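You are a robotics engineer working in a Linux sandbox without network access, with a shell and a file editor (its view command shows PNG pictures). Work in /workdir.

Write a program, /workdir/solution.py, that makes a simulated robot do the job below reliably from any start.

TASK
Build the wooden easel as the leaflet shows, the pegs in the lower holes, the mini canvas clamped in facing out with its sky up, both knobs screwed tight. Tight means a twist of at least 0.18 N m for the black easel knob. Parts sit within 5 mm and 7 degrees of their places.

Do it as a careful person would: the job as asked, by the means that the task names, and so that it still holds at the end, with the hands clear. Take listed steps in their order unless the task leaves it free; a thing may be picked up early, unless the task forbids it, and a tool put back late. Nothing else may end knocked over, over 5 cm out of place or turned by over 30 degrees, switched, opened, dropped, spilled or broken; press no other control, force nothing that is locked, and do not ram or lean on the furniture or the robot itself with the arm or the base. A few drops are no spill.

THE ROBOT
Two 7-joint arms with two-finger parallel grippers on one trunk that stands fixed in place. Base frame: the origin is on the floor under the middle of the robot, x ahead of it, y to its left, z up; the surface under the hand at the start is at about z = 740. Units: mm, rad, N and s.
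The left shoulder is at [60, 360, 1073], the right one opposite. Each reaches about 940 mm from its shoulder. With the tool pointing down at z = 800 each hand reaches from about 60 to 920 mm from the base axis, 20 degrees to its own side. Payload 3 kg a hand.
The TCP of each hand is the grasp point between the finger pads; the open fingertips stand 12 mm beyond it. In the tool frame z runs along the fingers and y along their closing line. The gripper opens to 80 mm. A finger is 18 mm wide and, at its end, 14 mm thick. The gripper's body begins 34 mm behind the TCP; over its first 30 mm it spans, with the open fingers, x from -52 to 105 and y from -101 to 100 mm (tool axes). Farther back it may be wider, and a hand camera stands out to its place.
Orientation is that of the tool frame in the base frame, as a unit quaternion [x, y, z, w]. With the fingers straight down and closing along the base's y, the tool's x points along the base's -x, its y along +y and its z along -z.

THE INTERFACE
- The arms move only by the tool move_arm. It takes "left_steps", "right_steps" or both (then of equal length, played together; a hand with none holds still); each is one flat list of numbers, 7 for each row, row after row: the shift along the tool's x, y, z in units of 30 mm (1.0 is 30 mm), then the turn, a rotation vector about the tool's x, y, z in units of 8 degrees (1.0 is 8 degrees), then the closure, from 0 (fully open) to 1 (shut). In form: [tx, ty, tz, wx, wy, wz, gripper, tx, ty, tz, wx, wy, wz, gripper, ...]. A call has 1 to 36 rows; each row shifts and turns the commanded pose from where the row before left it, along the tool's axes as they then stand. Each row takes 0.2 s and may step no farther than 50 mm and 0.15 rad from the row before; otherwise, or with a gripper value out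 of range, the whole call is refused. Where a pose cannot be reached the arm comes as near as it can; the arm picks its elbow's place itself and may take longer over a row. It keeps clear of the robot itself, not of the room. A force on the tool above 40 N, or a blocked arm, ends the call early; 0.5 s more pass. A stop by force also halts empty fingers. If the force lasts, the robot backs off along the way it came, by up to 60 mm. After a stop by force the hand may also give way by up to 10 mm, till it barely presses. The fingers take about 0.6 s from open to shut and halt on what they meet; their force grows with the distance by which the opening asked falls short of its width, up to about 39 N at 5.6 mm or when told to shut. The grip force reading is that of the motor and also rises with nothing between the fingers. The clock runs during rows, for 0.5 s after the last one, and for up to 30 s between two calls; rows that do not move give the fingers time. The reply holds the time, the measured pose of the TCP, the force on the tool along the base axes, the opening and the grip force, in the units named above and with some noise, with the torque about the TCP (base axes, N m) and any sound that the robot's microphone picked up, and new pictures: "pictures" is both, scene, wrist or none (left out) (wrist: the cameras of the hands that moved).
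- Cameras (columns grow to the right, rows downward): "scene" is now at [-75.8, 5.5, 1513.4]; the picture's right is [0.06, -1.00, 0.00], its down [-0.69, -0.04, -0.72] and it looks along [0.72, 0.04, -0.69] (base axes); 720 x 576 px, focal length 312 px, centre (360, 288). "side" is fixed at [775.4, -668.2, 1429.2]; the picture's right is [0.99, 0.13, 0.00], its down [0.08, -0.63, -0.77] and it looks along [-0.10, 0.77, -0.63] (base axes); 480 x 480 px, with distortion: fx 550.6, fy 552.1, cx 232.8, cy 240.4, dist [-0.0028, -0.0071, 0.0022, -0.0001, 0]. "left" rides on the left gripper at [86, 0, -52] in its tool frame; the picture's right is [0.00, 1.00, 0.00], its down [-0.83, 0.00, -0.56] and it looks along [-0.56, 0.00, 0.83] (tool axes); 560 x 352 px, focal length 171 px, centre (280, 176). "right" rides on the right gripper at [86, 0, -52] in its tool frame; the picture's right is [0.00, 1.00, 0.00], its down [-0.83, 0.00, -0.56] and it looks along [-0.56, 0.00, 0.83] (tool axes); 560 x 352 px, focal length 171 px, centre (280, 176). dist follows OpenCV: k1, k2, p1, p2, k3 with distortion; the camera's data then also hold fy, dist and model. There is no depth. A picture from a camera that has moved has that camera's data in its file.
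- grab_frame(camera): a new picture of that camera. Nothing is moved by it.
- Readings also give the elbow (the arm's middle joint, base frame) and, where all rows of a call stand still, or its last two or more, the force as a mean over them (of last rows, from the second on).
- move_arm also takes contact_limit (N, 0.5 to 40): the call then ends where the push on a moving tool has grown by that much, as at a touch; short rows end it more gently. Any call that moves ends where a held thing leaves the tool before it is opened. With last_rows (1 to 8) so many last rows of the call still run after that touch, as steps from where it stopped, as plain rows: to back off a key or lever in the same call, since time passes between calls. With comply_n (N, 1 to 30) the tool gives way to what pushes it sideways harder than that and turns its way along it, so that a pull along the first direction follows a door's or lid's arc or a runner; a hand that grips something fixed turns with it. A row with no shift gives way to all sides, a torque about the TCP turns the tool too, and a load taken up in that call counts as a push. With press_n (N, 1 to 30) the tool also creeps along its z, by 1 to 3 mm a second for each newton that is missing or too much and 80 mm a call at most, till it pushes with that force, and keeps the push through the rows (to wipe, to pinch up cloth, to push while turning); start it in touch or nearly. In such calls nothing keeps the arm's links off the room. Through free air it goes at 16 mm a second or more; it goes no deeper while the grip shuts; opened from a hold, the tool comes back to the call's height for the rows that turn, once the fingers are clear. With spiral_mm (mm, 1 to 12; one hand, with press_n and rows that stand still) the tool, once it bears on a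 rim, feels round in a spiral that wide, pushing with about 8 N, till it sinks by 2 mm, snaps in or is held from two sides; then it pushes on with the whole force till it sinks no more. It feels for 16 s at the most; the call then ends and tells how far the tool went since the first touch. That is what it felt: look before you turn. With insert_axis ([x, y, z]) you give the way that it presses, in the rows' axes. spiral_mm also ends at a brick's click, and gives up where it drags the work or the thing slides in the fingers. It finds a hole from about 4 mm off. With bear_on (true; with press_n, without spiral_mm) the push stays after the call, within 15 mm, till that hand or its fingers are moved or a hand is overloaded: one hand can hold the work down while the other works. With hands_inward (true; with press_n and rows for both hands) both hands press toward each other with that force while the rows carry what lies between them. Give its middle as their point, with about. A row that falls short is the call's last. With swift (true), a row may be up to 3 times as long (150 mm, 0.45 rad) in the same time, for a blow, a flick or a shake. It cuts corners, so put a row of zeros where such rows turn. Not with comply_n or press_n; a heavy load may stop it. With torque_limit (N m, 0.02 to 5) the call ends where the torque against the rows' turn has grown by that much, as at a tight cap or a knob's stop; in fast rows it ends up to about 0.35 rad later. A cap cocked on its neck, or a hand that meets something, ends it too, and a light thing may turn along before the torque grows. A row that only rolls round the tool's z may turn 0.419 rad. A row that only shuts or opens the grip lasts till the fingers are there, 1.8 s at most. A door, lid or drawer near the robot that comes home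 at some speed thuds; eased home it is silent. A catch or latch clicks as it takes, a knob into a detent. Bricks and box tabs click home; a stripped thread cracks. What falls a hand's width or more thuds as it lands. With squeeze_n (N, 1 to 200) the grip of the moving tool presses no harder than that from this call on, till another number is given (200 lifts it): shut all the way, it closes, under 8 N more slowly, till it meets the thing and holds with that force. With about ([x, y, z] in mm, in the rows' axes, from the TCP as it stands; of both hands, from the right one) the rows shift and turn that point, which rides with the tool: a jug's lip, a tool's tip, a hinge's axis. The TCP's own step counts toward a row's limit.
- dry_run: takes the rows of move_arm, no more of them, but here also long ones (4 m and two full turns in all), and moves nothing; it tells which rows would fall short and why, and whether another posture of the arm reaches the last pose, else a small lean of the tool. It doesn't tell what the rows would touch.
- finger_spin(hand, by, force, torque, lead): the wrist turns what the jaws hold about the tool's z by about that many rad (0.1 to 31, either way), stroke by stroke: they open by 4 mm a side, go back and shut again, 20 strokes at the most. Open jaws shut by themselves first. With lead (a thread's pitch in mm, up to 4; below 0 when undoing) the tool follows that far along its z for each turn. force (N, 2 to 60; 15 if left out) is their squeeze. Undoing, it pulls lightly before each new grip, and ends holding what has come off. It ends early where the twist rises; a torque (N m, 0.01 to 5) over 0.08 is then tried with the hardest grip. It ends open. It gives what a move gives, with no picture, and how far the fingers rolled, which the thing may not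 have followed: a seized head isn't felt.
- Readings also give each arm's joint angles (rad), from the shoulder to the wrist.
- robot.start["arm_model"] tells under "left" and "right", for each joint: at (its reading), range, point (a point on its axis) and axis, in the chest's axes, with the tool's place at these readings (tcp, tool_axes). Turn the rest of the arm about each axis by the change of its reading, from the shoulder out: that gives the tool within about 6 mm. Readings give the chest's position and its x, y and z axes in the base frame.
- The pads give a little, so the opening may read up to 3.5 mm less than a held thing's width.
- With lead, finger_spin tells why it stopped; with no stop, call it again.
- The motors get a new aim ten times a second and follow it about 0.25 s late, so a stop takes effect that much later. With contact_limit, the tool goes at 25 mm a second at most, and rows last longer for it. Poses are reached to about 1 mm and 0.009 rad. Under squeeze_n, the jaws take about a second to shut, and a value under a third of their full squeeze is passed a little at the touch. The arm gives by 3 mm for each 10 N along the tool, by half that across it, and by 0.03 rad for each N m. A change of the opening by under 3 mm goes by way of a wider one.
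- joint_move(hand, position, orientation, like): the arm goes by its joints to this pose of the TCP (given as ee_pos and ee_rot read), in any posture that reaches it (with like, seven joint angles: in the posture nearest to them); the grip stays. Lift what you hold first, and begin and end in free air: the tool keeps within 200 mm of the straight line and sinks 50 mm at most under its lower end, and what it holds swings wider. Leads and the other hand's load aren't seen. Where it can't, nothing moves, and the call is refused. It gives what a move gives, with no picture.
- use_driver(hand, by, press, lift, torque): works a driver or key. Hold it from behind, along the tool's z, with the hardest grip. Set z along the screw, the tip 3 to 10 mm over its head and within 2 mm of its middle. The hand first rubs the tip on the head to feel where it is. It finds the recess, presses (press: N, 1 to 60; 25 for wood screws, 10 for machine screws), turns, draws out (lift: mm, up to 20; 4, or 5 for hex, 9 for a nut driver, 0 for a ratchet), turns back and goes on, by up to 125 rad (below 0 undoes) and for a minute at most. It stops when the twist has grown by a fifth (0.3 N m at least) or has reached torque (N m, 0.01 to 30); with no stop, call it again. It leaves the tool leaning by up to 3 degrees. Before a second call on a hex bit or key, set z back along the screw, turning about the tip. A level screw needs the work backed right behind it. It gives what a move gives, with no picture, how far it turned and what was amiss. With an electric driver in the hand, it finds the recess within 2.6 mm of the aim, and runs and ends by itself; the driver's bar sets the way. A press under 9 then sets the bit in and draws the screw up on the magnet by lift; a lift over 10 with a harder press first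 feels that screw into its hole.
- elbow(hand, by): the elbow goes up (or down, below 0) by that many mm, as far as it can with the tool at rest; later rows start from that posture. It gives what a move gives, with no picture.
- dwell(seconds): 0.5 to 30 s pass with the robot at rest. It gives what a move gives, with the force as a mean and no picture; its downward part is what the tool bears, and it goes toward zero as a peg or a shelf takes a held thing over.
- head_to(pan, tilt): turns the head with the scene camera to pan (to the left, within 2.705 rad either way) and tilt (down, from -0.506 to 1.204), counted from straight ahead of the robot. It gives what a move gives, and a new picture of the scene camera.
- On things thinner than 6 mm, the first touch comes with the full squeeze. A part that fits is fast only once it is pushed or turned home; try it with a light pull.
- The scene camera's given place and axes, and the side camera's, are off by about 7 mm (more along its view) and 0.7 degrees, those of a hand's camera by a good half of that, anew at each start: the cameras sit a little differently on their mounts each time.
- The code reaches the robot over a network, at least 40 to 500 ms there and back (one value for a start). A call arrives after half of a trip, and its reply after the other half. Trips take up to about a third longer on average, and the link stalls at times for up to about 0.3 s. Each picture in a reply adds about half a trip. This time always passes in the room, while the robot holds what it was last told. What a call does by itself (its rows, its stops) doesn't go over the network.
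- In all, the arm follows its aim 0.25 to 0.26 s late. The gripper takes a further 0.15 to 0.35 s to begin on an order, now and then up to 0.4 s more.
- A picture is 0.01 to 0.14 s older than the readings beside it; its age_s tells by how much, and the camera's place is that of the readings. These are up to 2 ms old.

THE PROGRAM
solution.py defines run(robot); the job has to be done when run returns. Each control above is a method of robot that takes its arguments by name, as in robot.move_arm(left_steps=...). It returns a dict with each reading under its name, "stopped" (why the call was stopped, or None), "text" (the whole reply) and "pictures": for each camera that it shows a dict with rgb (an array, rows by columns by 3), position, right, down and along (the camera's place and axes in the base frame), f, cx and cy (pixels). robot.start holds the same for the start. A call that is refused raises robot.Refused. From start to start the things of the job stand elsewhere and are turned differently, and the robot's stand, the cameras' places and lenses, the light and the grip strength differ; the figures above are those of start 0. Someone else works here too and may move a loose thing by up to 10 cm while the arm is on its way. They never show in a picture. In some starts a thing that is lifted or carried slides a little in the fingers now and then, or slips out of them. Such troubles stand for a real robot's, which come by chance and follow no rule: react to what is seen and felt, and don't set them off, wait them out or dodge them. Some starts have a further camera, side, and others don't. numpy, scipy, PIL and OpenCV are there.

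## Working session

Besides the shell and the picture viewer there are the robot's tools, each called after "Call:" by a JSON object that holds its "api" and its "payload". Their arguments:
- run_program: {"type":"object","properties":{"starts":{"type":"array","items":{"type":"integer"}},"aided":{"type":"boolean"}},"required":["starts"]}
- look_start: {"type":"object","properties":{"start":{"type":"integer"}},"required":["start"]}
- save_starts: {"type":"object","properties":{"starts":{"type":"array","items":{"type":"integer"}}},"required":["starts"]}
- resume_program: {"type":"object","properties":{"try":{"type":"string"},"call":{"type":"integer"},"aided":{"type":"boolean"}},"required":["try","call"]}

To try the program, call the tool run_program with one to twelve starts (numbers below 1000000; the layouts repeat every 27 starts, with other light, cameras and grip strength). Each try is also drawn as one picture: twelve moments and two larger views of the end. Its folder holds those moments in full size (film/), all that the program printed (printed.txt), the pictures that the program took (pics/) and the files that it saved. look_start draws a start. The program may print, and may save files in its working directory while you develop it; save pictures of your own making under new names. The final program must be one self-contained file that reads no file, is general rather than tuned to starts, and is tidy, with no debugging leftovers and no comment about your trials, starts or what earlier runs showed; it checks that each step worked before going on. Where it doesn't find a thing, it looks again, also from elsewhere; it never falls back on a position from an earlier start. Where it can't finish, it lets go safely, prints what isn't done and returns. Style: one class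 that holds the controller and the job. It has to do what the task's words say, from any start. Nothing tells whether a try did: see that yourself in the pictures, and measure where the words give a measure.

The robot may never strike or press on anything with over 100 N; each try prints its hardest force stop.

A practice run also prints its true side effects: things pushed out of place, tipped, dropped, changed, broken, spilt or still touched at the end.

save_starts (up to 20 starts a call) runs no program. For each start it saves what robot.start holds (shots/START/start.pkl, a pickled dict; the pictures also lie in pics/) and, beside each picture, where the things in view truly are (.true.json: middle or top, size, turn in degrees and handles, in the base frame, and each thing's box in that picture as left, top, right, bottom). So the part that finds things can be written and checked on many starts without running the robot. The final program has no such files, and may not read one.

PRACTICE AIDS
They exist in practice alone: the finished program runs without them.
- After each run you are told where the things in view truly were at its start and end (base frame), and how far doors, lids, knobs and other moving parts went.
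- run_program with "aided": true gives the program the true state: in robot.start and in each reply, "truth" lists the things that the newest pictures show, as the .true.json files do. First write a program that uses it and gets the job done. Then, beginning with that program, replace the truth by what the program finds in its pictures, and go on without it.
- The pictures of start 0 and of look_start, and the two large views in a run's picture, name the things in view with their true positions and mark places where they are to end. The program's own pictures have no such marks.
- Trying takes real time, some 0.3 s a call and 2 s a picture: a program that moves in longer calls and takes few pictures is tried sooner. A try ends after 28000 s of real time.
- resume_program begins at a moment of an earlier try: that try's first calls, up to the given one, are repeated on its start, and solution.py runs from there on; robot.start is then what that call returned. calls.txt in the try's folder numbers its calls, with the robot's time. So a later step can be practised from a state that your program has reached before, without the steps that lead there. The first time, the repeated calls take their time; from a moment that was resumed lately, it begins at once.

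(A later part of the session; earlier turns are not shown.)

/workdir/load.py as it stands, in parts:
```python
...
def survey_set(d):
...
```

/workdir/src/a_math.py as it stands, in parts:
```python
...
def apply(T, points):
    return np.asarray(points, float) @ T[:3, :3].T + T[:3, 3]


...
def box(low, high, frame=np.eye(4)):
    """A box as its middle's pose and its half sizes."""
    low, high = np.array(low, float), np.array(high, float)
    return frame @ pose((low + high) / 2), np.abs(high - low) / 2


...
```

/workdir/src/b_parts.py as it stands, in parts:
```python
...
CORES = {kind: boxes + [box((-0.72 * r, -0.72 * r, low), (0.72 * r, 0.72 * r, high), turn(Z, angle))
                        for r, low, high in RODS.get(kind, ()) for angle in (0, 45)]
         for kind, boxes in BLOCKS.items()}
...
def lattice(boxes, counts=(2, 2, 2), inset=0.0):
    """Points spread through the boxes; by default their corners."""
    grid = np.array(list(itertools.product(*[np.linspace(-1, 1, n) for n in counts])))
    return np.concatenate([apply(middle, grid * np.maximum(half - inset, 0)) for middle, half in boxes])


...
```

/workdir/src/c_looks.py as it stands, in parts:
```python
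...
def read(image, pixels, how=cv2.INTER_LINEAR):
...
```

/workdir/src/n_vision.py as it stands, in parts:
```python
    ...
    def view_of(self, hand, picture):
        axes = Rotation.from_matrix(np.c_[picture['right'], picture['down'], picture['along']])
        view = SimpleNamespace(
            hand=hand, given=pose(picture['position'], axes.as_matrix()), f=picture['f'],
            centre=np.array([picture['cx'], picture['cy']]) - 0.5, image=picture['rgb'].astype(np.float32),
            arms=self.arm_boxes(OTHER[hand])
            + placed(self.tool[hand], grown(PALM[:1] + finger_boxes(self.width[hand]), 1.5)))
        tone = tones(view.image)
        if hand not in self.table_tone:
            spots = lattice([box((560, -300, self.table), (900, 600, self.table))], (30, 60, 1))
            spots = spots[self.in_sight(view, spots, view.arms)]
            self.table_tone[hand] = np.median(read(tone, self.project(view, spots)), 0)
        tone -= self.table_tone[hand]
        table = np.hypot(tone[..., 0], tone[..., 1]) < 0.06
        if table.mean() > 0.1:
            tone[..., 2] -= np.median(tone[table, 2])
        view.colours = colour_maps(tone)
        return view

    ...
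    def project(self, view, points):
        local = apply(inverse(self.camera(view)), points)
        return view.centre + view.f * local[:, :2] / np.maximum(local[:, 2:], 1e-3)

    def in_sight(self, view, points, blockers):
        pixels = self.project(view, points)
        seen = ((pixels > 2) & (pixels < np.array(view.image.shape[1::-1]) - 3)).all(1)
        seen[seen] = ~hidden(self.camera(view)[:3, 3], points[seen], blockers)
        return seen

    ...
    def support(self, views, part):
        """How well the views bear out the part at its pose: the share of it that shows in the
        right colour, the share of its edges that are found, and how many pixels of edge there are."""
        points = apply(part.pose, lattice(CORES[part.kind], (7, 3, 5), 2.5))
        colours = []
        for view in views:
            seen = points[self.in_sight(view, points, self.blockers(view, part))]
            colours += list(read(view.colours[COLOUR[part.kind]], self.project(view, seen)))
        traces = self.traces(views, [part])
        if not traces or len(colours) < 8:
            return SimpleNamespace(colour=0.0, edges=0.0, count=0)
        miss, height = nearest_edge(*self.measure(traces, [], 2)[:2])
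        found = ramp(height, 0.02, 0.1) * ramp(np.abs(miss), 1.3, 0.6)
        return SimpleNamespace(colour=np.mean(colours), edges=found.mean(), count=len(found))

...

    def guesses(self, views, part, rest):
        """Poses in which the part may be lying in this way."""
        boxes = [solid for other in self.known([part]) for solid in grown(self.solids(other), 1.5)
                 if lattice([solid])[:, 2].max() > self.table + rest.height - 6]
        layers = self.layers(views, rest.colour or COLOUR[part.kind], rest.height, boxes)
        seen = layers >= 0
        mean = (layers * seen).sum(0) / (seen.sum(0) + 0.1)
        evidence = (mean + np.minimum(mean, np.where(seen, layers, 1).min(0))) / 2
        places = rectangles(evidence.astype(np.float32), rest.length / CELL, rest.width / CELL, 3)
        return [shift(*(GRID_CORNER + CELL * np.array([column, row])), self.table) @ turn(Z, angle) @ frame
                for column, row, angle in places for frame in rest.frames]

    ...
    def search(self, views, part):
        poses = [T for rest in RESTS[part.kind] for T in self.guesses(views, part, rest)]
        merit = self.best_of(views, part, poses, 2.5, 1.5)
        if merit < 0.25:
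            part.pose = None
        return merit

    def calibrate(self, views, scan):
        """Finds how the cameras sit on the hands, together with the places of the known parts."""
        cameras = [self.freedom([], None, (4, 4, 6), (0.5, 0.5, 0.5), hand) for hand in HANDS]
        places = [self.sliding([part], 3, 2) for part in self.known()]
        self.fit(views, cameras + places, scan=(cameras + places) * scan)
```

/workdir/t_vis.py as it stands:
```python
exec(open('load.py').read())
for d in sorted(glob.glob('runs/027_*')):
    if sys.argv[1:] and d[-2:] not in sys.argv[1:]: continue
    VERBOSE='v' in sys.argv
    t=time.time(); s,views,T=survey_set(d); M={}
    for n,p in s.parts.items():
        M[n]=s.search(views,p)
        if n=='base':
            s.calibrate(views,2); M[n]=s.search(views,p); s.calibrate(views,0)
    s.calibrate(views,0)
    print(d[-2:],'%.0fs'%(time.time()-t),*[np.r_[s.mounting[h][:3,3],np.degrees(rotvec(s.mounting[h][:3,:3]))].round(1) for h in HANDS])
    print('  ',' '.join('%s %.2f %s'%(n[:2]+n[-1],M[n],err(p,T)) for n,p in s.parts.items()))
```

```bash
cd /workdir && python - <<'EOF'
s=open('src/n_vision.py').read()
s=s.replace('''        points = apply(part.pose, lattice(CORES[part.kind], (7, 3, 5), 2.5))
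''','''        bulk = max(CORES[part.kind], key=lambda solid: solid[1].prod())
        points = apply(part.pose, lattice([bulk], (7, 3, 7), 2.5))
''')
s=s.replace('''/ 2
        places''','''/ 2 * self.on_table
        places''')
s=s.replace('''    def guesses(''','''    def map_table(self, views):
        """Which cells of the grid show bare table, and which lie within the table's outline."""
        layers = self.layers(views, 'thing', 1, [])
        bare = ((layers >= 0) & (layers < 0.3)).any(0).astype(np.uint8)
        _, labels, sizes, _ = cv2.connectedComponentsWithStats(cv2.erode(bare, np.ones((5, 5))))
        largest = labels == 1 + np.argmax(sizes[1:, cv2.CC_STAT_AREA])
        outline = cv2.convexHull(cv2.findNonZero(largest.astype(np.uint8)))
        self.on_table = cv2.dilate(cv2.fillConvexPoly(0 * bare, outline, 1), np.ones((5, 5)))
        self.bare = bare * self.on_table

    def guesses(''')
open('src/n_vision.py','w').write(s)
s=open('t_vis.py').read()
s=s.replace("M={}\n","M={}; s.map_table(views)\n")
open('t_vis.py','w').write(s)
EOF
cat > t_ev.py <<'EOF'
exec(open('load.py').read())
s,views,T=survey_set('runs/027_start'+sys.argv[1]); s.map_table(views); p=s.parts['base']; s.search(views,p); s.calibrate(views,2); s.calibrate(views,0)
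ims=[s.bare*.5+s.on_table*.5]
for c,h in(('white',138),('thing',138),('black',49),('dark',40),('wood',28)):
    L=s.layers(views,c,h,[]); seen=L>=0; mean=(L*seen).sum(0)/(seen.sum(0)+.1); ims.append((mean+np.minimum(mean,np.where(seen,L,1).min(0)))/2)
ims=[(255*i.T[::-1,::-1]).astype(np.uint8) for i in ims]
cv2.imwrite('v/a.png',np.vstack([np.hstack(ims[i:i+2]) for i in(0,2,4)]))
EOF
python t_ev.py 61; python t_vis.py
```

```text
36 20s [ 0.  -2.7  4.1  0.2  0.   0.1] [-4.4  4.2 -0.1  0.6 -0.2  0.1]
   bae 0.72 0.3,0.5/0.4 trh 0.81 1.8,-0.7/0.3 lee 0.83 1.8,-0.6/0.2 clp 0.86 1.2,-0.2/0.1 cas 0.73 -0.8,1.7/0.0 kn1 0.36 69.6,-134.0z-32 kn2 0.35 -38.3,-133.9z-32 blk 0.06 NONE up1 0.84 1.3,0.1/0.4 up2 0.82 0.9,0.9/0.2 crn 0.89 1.5,0.1/0.3 pe1 0.74 -0.1,1.8 pe2 0.73 0.4,0.9
39 22s [ 4.1 -1.3 -4.8 -0.1 -0.6 -0.4] [-0.2 -1.3  0.3  0.1 -0.1 -0.2]
   bae 0.68 0.4,-0.4/0.6 trh 0.80 0.6,-1.2/0.2 lee 0.72 0.4,-0.3/0.3 clp 0.70 0.1,-0.3/0.2 cas 0.18 NONE kn1 0.26 105.1,-158.4 kn2 0.20 NONE blk 0.00 NONE up1 0.71 0.3,-0.1/0.2 up2 0.69 0.1,-0.3/0.0 crn 0.73 -0.3,-1.1/0.3 pe1 0.04 NONE pe2 0.04 NONE
41 20s [-2.3  2.5  1.3  0.3 -0.1 -0.3] [ 4.8 -3.4 -3.5  0.  -0.2 -0.3]
   bae 0.58 0.3,-0.1/0.0 trh 0.90 -0.2,-0.6/0.3 lee 0.73 0.1,-0.5/0.4 clp 0.85 0.3,0.1/0.0 cas 0.59 0.9,-0.6/0.2 kn1 0.31 163.3,173.1z-32 kn2 0.28 8.2,-271.6z-32 blk 0.09 NONE up1 0.37 245.5,740.4/102.4 up2 0.52 -0.9,-0.3/0.2 crn 0.57 -0.8,0.3/0.2 pe1 0.26 -73.3,-312.8 pe2 0.20 NONE
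44 25s [ 1.7  0.3  4.5  0.4 -0.4  0.1] [ 0.5 -2.2 -2.6 -0.1  0.1  0.1]
   bae 0.80 0.8,0.5/0.3 trh 0.91 0.1,0.5/0.3 lee 0.86 1.3,0.6/0.0 clp 0.92 0.0,0.9/0.2 cas 0.71 -0.1,-1.2/0.0 kn1 0.68 -0.9,-0.1 kn2 0.64 -1.2,-1.0 blk 0.00 NONE up1 0.87 -0.2,-0.1/0.1 up2 0.81 0.4,0.1/0.1 crn 0.91 0.7,0.6/0.3 pe1 0.76 -0.5,-0.8 pe2 0.73 -0.5,-1.6
49 29s [ 4.8  1.7  4.3 -0.1 -0.4  0.2] [ 0.6  0.4  2.6  0.  -0.5  0.2]
   bae 0.66 1.8,-0.6/0.0 trh 0.74 2.3,-0.9/0.5 lee 0.72 2.2,-0.9/0.4 clp 0.78 1.1,-1.0/0.1 cas 0.22 NONE kn1 0.10 NONE kn2 0.10 NONE blk 0.07 NONE up1 0.21 NONE up2 0.21 NONE crn 0.78 1.4,-1.7/0.1 pe1 0.72 1.3,-0.8 pe2 0.66 0.3,-0.2
50 28s [ 0.3  0.9  0.2  0.4 -0.1 -0. ] [-4.5 -1.6 -4.4  0.1 -0.   0. ]
   bae 0.80 -0.2,-0.0/0.0 trh 0.83 0.3,0.2/0.2 lee 0.83 1.3,-0.1/0.3 clp 0.88 0.7,0.5/0.6 cas 0.28 240.5,57.1z-12/173.0 kn1 0.24 NONE kn2 0.24 NONE blk 0.08 NONE up1 0.80 0.1,0.6/0.2 up2 0.77 0.3,-0.2/0.3 crn 0.83 1.0,-0.6/0.2 pe1 0.81 -0.9,0.4 pe2 0.78 -1.7,-0.7
55 28s [-1.  -0.6 -3.7  0.4 -0.3  0.1] [-0.2  1.7 -0.3 -0.  -0.2  0.1]
   bae 0.75 -0.3,-0.6/0.1 trh 0.88 -1.3,0.1/0.4 lee 0.78 -0.6,-0.3/0.0 clp 0.83 -1.5,-0.1/0.3 cas 0.27 189.1,348.8/11.8 kn1 0.16 NONE kn2 0.16 NONE blk 0.00 NONE up1 0.79 -0.9,-1.4/0.1 up2 0.79 -1.2,-0.9/0.1 crn 0.84 -1.2,-0.5/0.2 pe1 0.71 0.0,-0.6 pe2 0.72 -0.0,-1.2
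56 25s [-3.3 -0.8  5.4 -0.   0.3 -0.2] [ 1.1  1.3  3.4  0.3  0.  -0.1]
   bae 0.62 0.4,-0.3/0.1 trh 0.85 1.7,-0.3/0.4 lee 0.78 0.9,0.2/0.5 clp 0.87 1.5,-0.2/0.1 cas 0.25 NONE kn1 0.17 NONE kn2 0.17 NONE blk 0.09 NONE up1 0.13 NONE up2 0.13 NONE crn 0.79 1.0,0.5/0.0 pe1 0.34 -77.1,-427.2 pe2 0.26 -96.0,-427.0
61 25s [ 3.3  1.8 -1.9  0.2  0.   0.4] [-1.2  5.2 -2.7  0.4 -0.2  0.1]
   bae 0.71 -0.5,-0.0/0.7 trh 0.88 -1.0,0.7/0.1 lee 0.83 -0.8,1.0/0.2 clp 0.79 -0.4,0.9/0.2 cas 0.15 NONE kn1 0.08 NONE kn2 0.08 NONE blk 0.00 NONE up1 0.64 -0.2,-0.3/0.3 up2 0.66 -0.3,-0.0/0.3 crn 0.82 -0.3,1.2/0.2 pe1 0.09 NONE pe2 0.09 NONE
```

View /workdir/v/a.png

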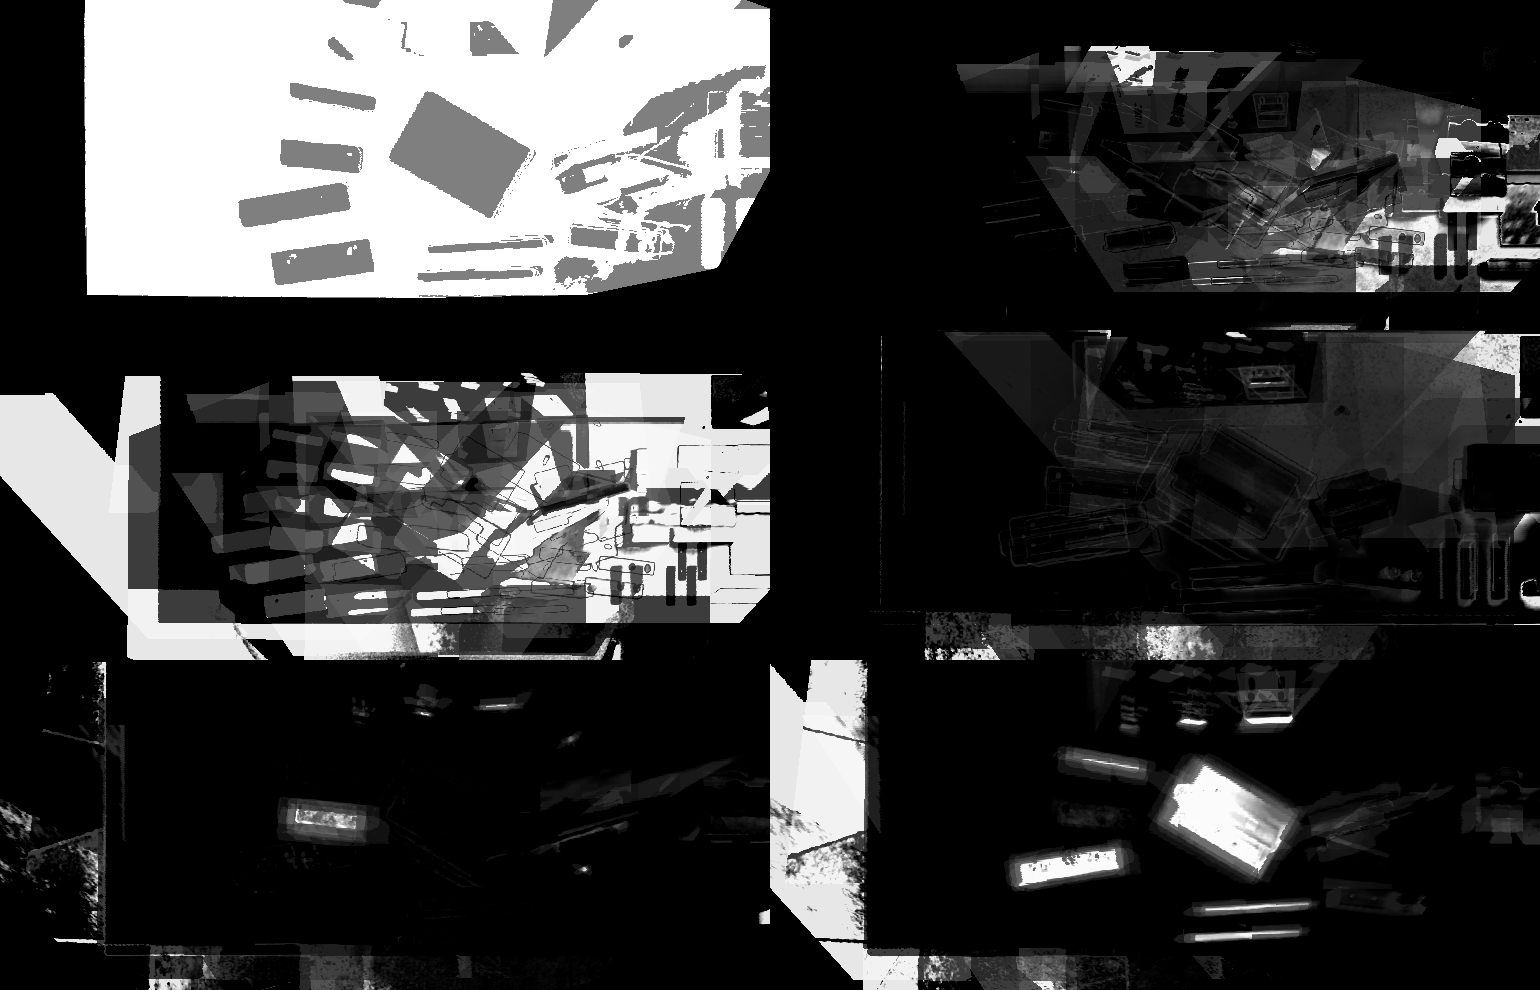

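```bash
cd /workdir && python - <<'EOF'
s=open('src/n_vision.py').read()
s=s.replace('''            spots = lattice([box((560, -300, self.table), (900, 600, self.table))], (30, 60, 1))
            spots = spots[self.in_sight(view, spots, view.arms)]
            self.table_tone[hand] = np.median(read(tone, self.project(view, spots)), 0)
''','''            spots = lattice([box((520, -600, self.table), (950, 700, self.table))], (25, 70, 1))
            found = read(tone, self.project(view, spots[self.in_sight(view, spots, view.arms)]))
            alike = np.linalg.norm(found[:, None, :2] - found[:, :2], axis=2) < 0.05
            self.table_tone[hand] = np.median(found[alike[alike.sum(1).argmax()]], 0)
''')
open('src/n_vision.py','w').write(s)
EOF
python t_ev.py 56; python t_vis.py 36 39 41 44 49 > /tmp/a.txt & python t_vis.py 50 55 56 61 > /tmp/b.txt; wait; cat /tmp/a.txt /tmp/b.txt
```

```text
36 30s [ 0.  -2.7  4.1  0.2  0.   0.1] [-4.4  4.3 -0.2  0.7 -0.2  0.1]
   bae 0.72 0.3,0.5/0.4 trh 0.81 1.8,-0.7/0.3 lee 0.84 1.8,-0.5/0.2 clp 0.87 1.2,-0.2/0.1 cas 0.78 -0.8,1.7/0.0 kn1 0.64 -0.2,1.6 kn2 0.62 -0.3,0.9 blk 0.07 NONE up1 0.84 1.3,0.1/0.4 up2 0.82 0.9,0.9/0.2 crn 0.89 1.5,0.1/0.3 pe1 0.75 -0.1,1.8 pe2 0.72 0.4,0.9
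39 32s [ 4.2 -1.2 -4.7 -0.1 -0.6 -0.4] [-0.1 -0.5 -0.2  0.3 -0.1 -0.1]
   bae 0.75 0.5,-0.2/0.6 trh 0.75 0.7,-1.2/0.2 lee 0.73 0.5,-0.3/0.3 clp 0.74 0.1,-0.3/0.2 cas 0.77 1.7,-0.0/179.9 kn1 0.66 1.1,0.5 kn2 0.66 0.8,0.2 blk 0.00 NONE up1 0.75 0.3,-0.2/0.0 up2 0.75 0.4,-0.1/0.2 crn 0.78 -0.4,-1.2/0.4 pe1 0.76 0.9,-0.2 pe2 0.75 1.1,-1.0
41 32s [-2.3  2.6  1.3  0.4 -0.1 -0.3] [ 4.9 -3.3 -3.5  0.1 -0.3 -0.3]
   bae 0.86 0.3,-0.1/0.0 trh 0.90 -0.2,-0.6/0.3 lee 0.84 0.1,-0.5/0.4 clp 0.92 0.2,0.1/0.0 cas 0.79 0.9,-0.6/0.2 kn1 0.72 0.2,-0.8 kn2 0.70 0.3,-1.2 blk 0.91 -0.1,-1.5/0.0 up1 0.88 -0.3,-0.7/0.1 up2 0.85 -0.8,-0.3/0.2 crn 0.74 -0.9,0.3/0.2 pe1 0.77 0.0,-0.8 pe2 0.71 0.5,-0.5
44 29s [ 1.7  0.3  4.5  0.4 -0.4  0.1] [ 0.5 -2.2 -2.6 -0.1  0.1  0.1]
   bae 0.80 0.8,0.5/0.3 trh 0.91 0.1,0.5/0.3 lee 0.86 1.3,0.6/0.0 clp 0.92 0.0,0.9/0.2 cas 0.75 -0.1,-1.2/0.0 kn1 0.67 -0.9,-0.1 kn2 0.63 -1.2,-1.0 blk 0.00 NONE up1 0.86 -0.2,-0.1/0.1 up2 0.82 0.4,0.1/0.1 crn 0.91 0.7,0.6/0.3 pe1 0.76 -0.5,-0.8 pe2 0.74 -0.5,-1.6
49 22s [ 4.3  1.4  4.4 -0.1 -0.3  0.2] [ 0.5  1.2  2.4  0.1 -0.5  0.1]
   bae 0.78 1.7,-0.5/0.0 trh 0.73 2.3,-0.9/0.4 lee 0.76 2.2,-0.8/0.4 clp 0.80 1.1,-0.9/0.0 cas 0.65 1.5,-0.2/0.4 kn1 0.59 0.5,0.7 kn2 0.57 0.1,0.7 blk 0.07 NONE up1 0.69 0.8,0.0/0.3 up2 0.70 1.2,-0.1/0.2 crn 0.84 1.3,-1.7/0.1 pe1 0.75 1.0,-0.7 pe2 0.72 0.3,-0.2
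50 32s [-0.   1.   0.3  0.5 -0.1  0. ] [-4.4 -1.  -4.7  0.2 -0.  -0. ]
   bae 0.82 -0.4,0.1/0.0 trh 0.83 0.2,0.4/0.2 lee 0.85 1.2,-0.1/0.3 clp 0.88 0.6,0.5/0.6 cas 0.77 -1.4,-0.8/0.1 kn1 0.65 -2.1,0.2 kn2 0.67 -1.9,-0.1 blk 0.93 -1.0,-0.2/0.1 up1 0.81 -0.1,0.7/0.2 up2 0.77 0.1,-0.1/0.4 crn 0.84 0.9,-0.6/0.1 pe1 0.81 -1.7,-0.6 pe2 0.81 -1.1,0.5
55 32s [-0.8 -0.6 -3.6  0.4 -0.3  0.1] [-0.1  1.8 -0.4  0.  -0.2  0.1]
   bae 0.79 -0.2,-0.5/0.1 trh 0.88 -1.3,0.1/0.4 lee 0.80 -0.5,-0.3/0.1 clp 0.84 -1.5,-0.1/0.3 cas 0.76 0.7,-0.5/0.3 kn1 0.67 -0.0,-1.0 kn2 0.66 -0.4,-0.6 blk 0.82 -0.3,-0.9/179.7 up1 0.82 -0.8,-1.3/0.1 up2 0.82 -1.1,-0.9/0.1 crn 0.86 -1.2,-0.5/0.3 pe1 0.77 0.1,-1.2 pe2 0.75 0.1,-0.7
56 32s [-3.5 -1.2  5.2 -0.1  0.3 -0.1] [ 0.5  1.4  3.3  0.3  0.1 -0.2]
   bae 0.82 0.0,-0.2/0.1 trh 0.85 1.6,-0.1/0.5 lee 0.87 0.6,0.3/0.5 clp 0.92 1.4,-0.1/0.1 cas 0.82 -1.2,-0.5/0.1 kn1 0.68 -1.1,0.3 kn2 0.67 -1.0,0.5 blk 0.92 -0.4,0.3/0.3 up1 0.80 0.1,0.1/0.6 up2 0.78 0.4,0.2/0.6 crn 0.92 1.0,0.5/0.0 pe1 0.81 -0.0,-0.1 pe2 0.78 1.0,-0.9
61 30s [ 3.3  1.4 -2.1  0.2  0.   0.3] [-1.3  3.3 -2.2  0.1 -0.2  0.1]
   bae 0.80 -0.3,-0.3/0.7 trh 0.87 -1.0,0.6/0.1 lee 0.87 -0.8,1.0/0.3 clp 0.85 -0.3,1.0/0.2 cas 0.66 0.4,-1.2/0.0 kn1 0.56 -0.2,-1.3 kn2 0.53 -0.7,-2.0 blk 0.74 -0.1,-1.5/0.6 up1 0.78 -0.2,-0.5/0.2 up2 0.72 -0.2,-0.7/0.3 crn 0.85 -0.1,1.2/0.2 pe1 0.72 0.3,-2.1 pe2 0.16 NONE
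```

View /workdir/v/a.png

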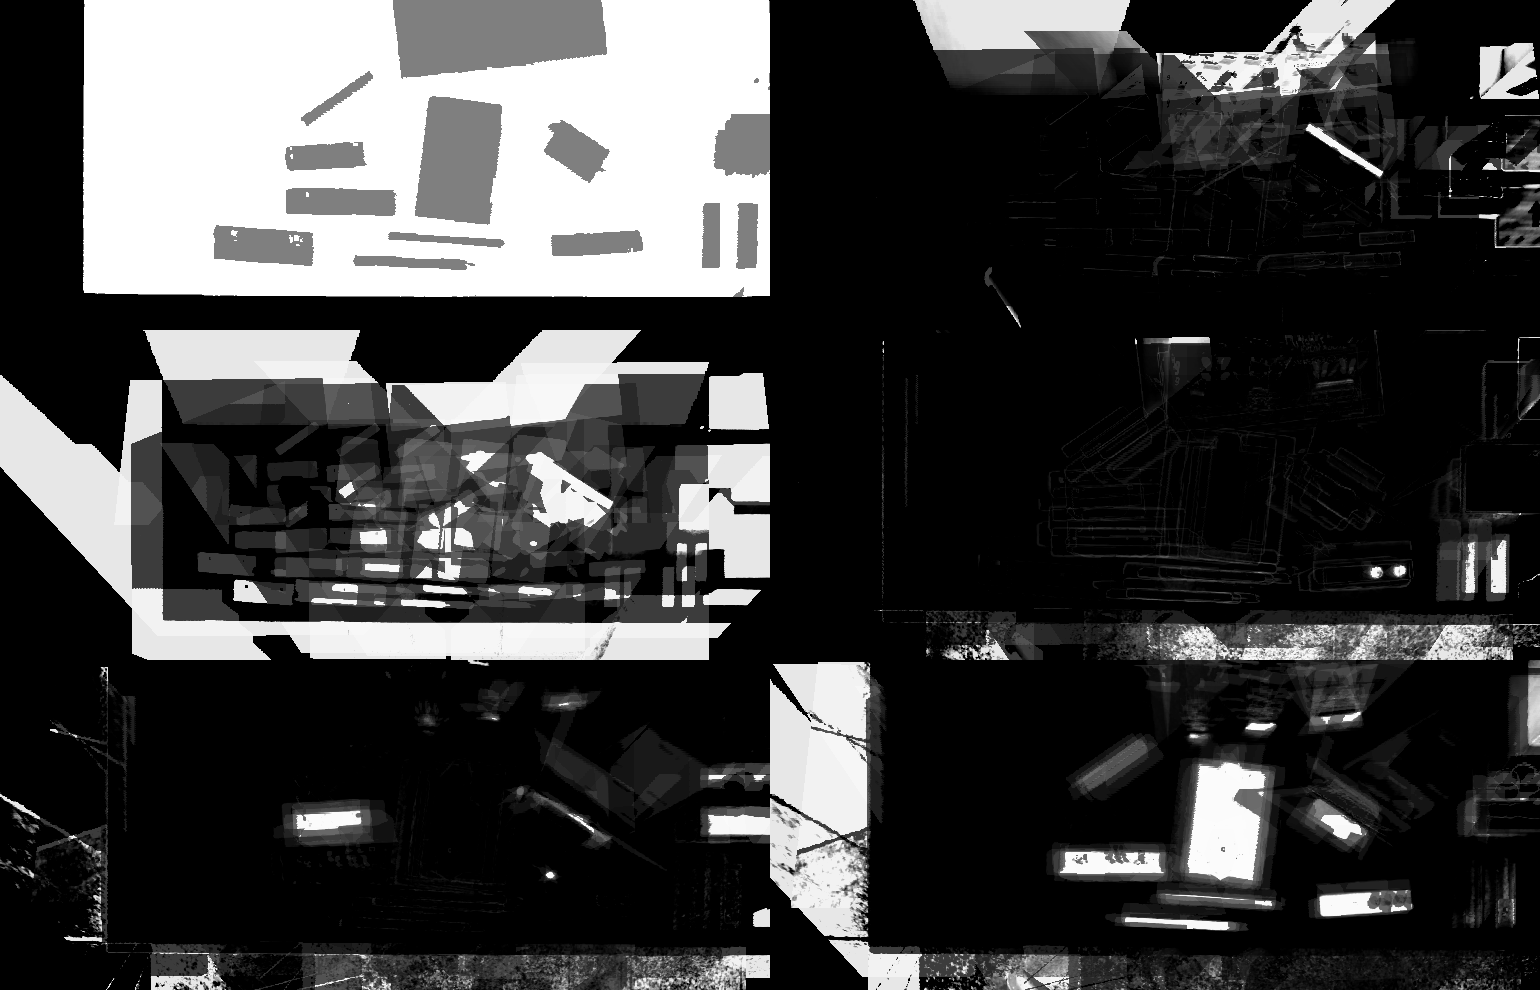

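```bash
cd /workdir && ls && wc -l src/*.py *.py
```

```text
b.sh
dev.py
e1.py
e10.py
e11.py
e12.py
e13.py
e14.py
e2.py
e3.py
e4.py
e5.py
e6.py
e7.py
e8.py
e9.py
e_common.py
ex1.py
fake.py
fit1.py
geo.py
kin.py
lib0.py
load.py
mont.py
ortho.py
pics
plotlay.py
runs
shots
solution.py
src
start0
t_ch.py
t_col.py
t_ev.py
t_fake.py
t_kin.py
t_lay.py
t_link.py
t_peg.py
t_stuck.py
t_tab.py
t_vis.py
truth.py
v
   213 src/a_math.py
   130 src/b_parts.py
   102 src/c_looks.py
   246 src/m_motion.py
   240 src/n_vision.py
    38 dev.py
    36 e1.py
    38 e10.py
    22 e11.py
    13 e12.py
     4 e13.py
    14 e14.py
    17 e2.py
    29 e3.py
    23 e4.py
    32 e5.py
    38 e6.py
    27 e7.py
    41 e8.py
    19 e9.py
    10 e_common.py
    43 ex1.py
    23 fake.py
   105 fit1.py
    52 geo.py
    33 kin.py
    45 lib0.py
    25 load.py
    15 mont.py
    15 ortho.py
    21 plotlay.py
   539 solution.py
    21 t_ch.py
    28 t_col.py
     7 t_ev.py
     3 t_fake.py
    28 t_kin.py
     5 t_lay.py
    13 t_link.py
    19 t_peg.py
    12 t_stuck.py
    16 t_tab.py
    12 t_vis.py
     7 truth.py
  2419 total
```

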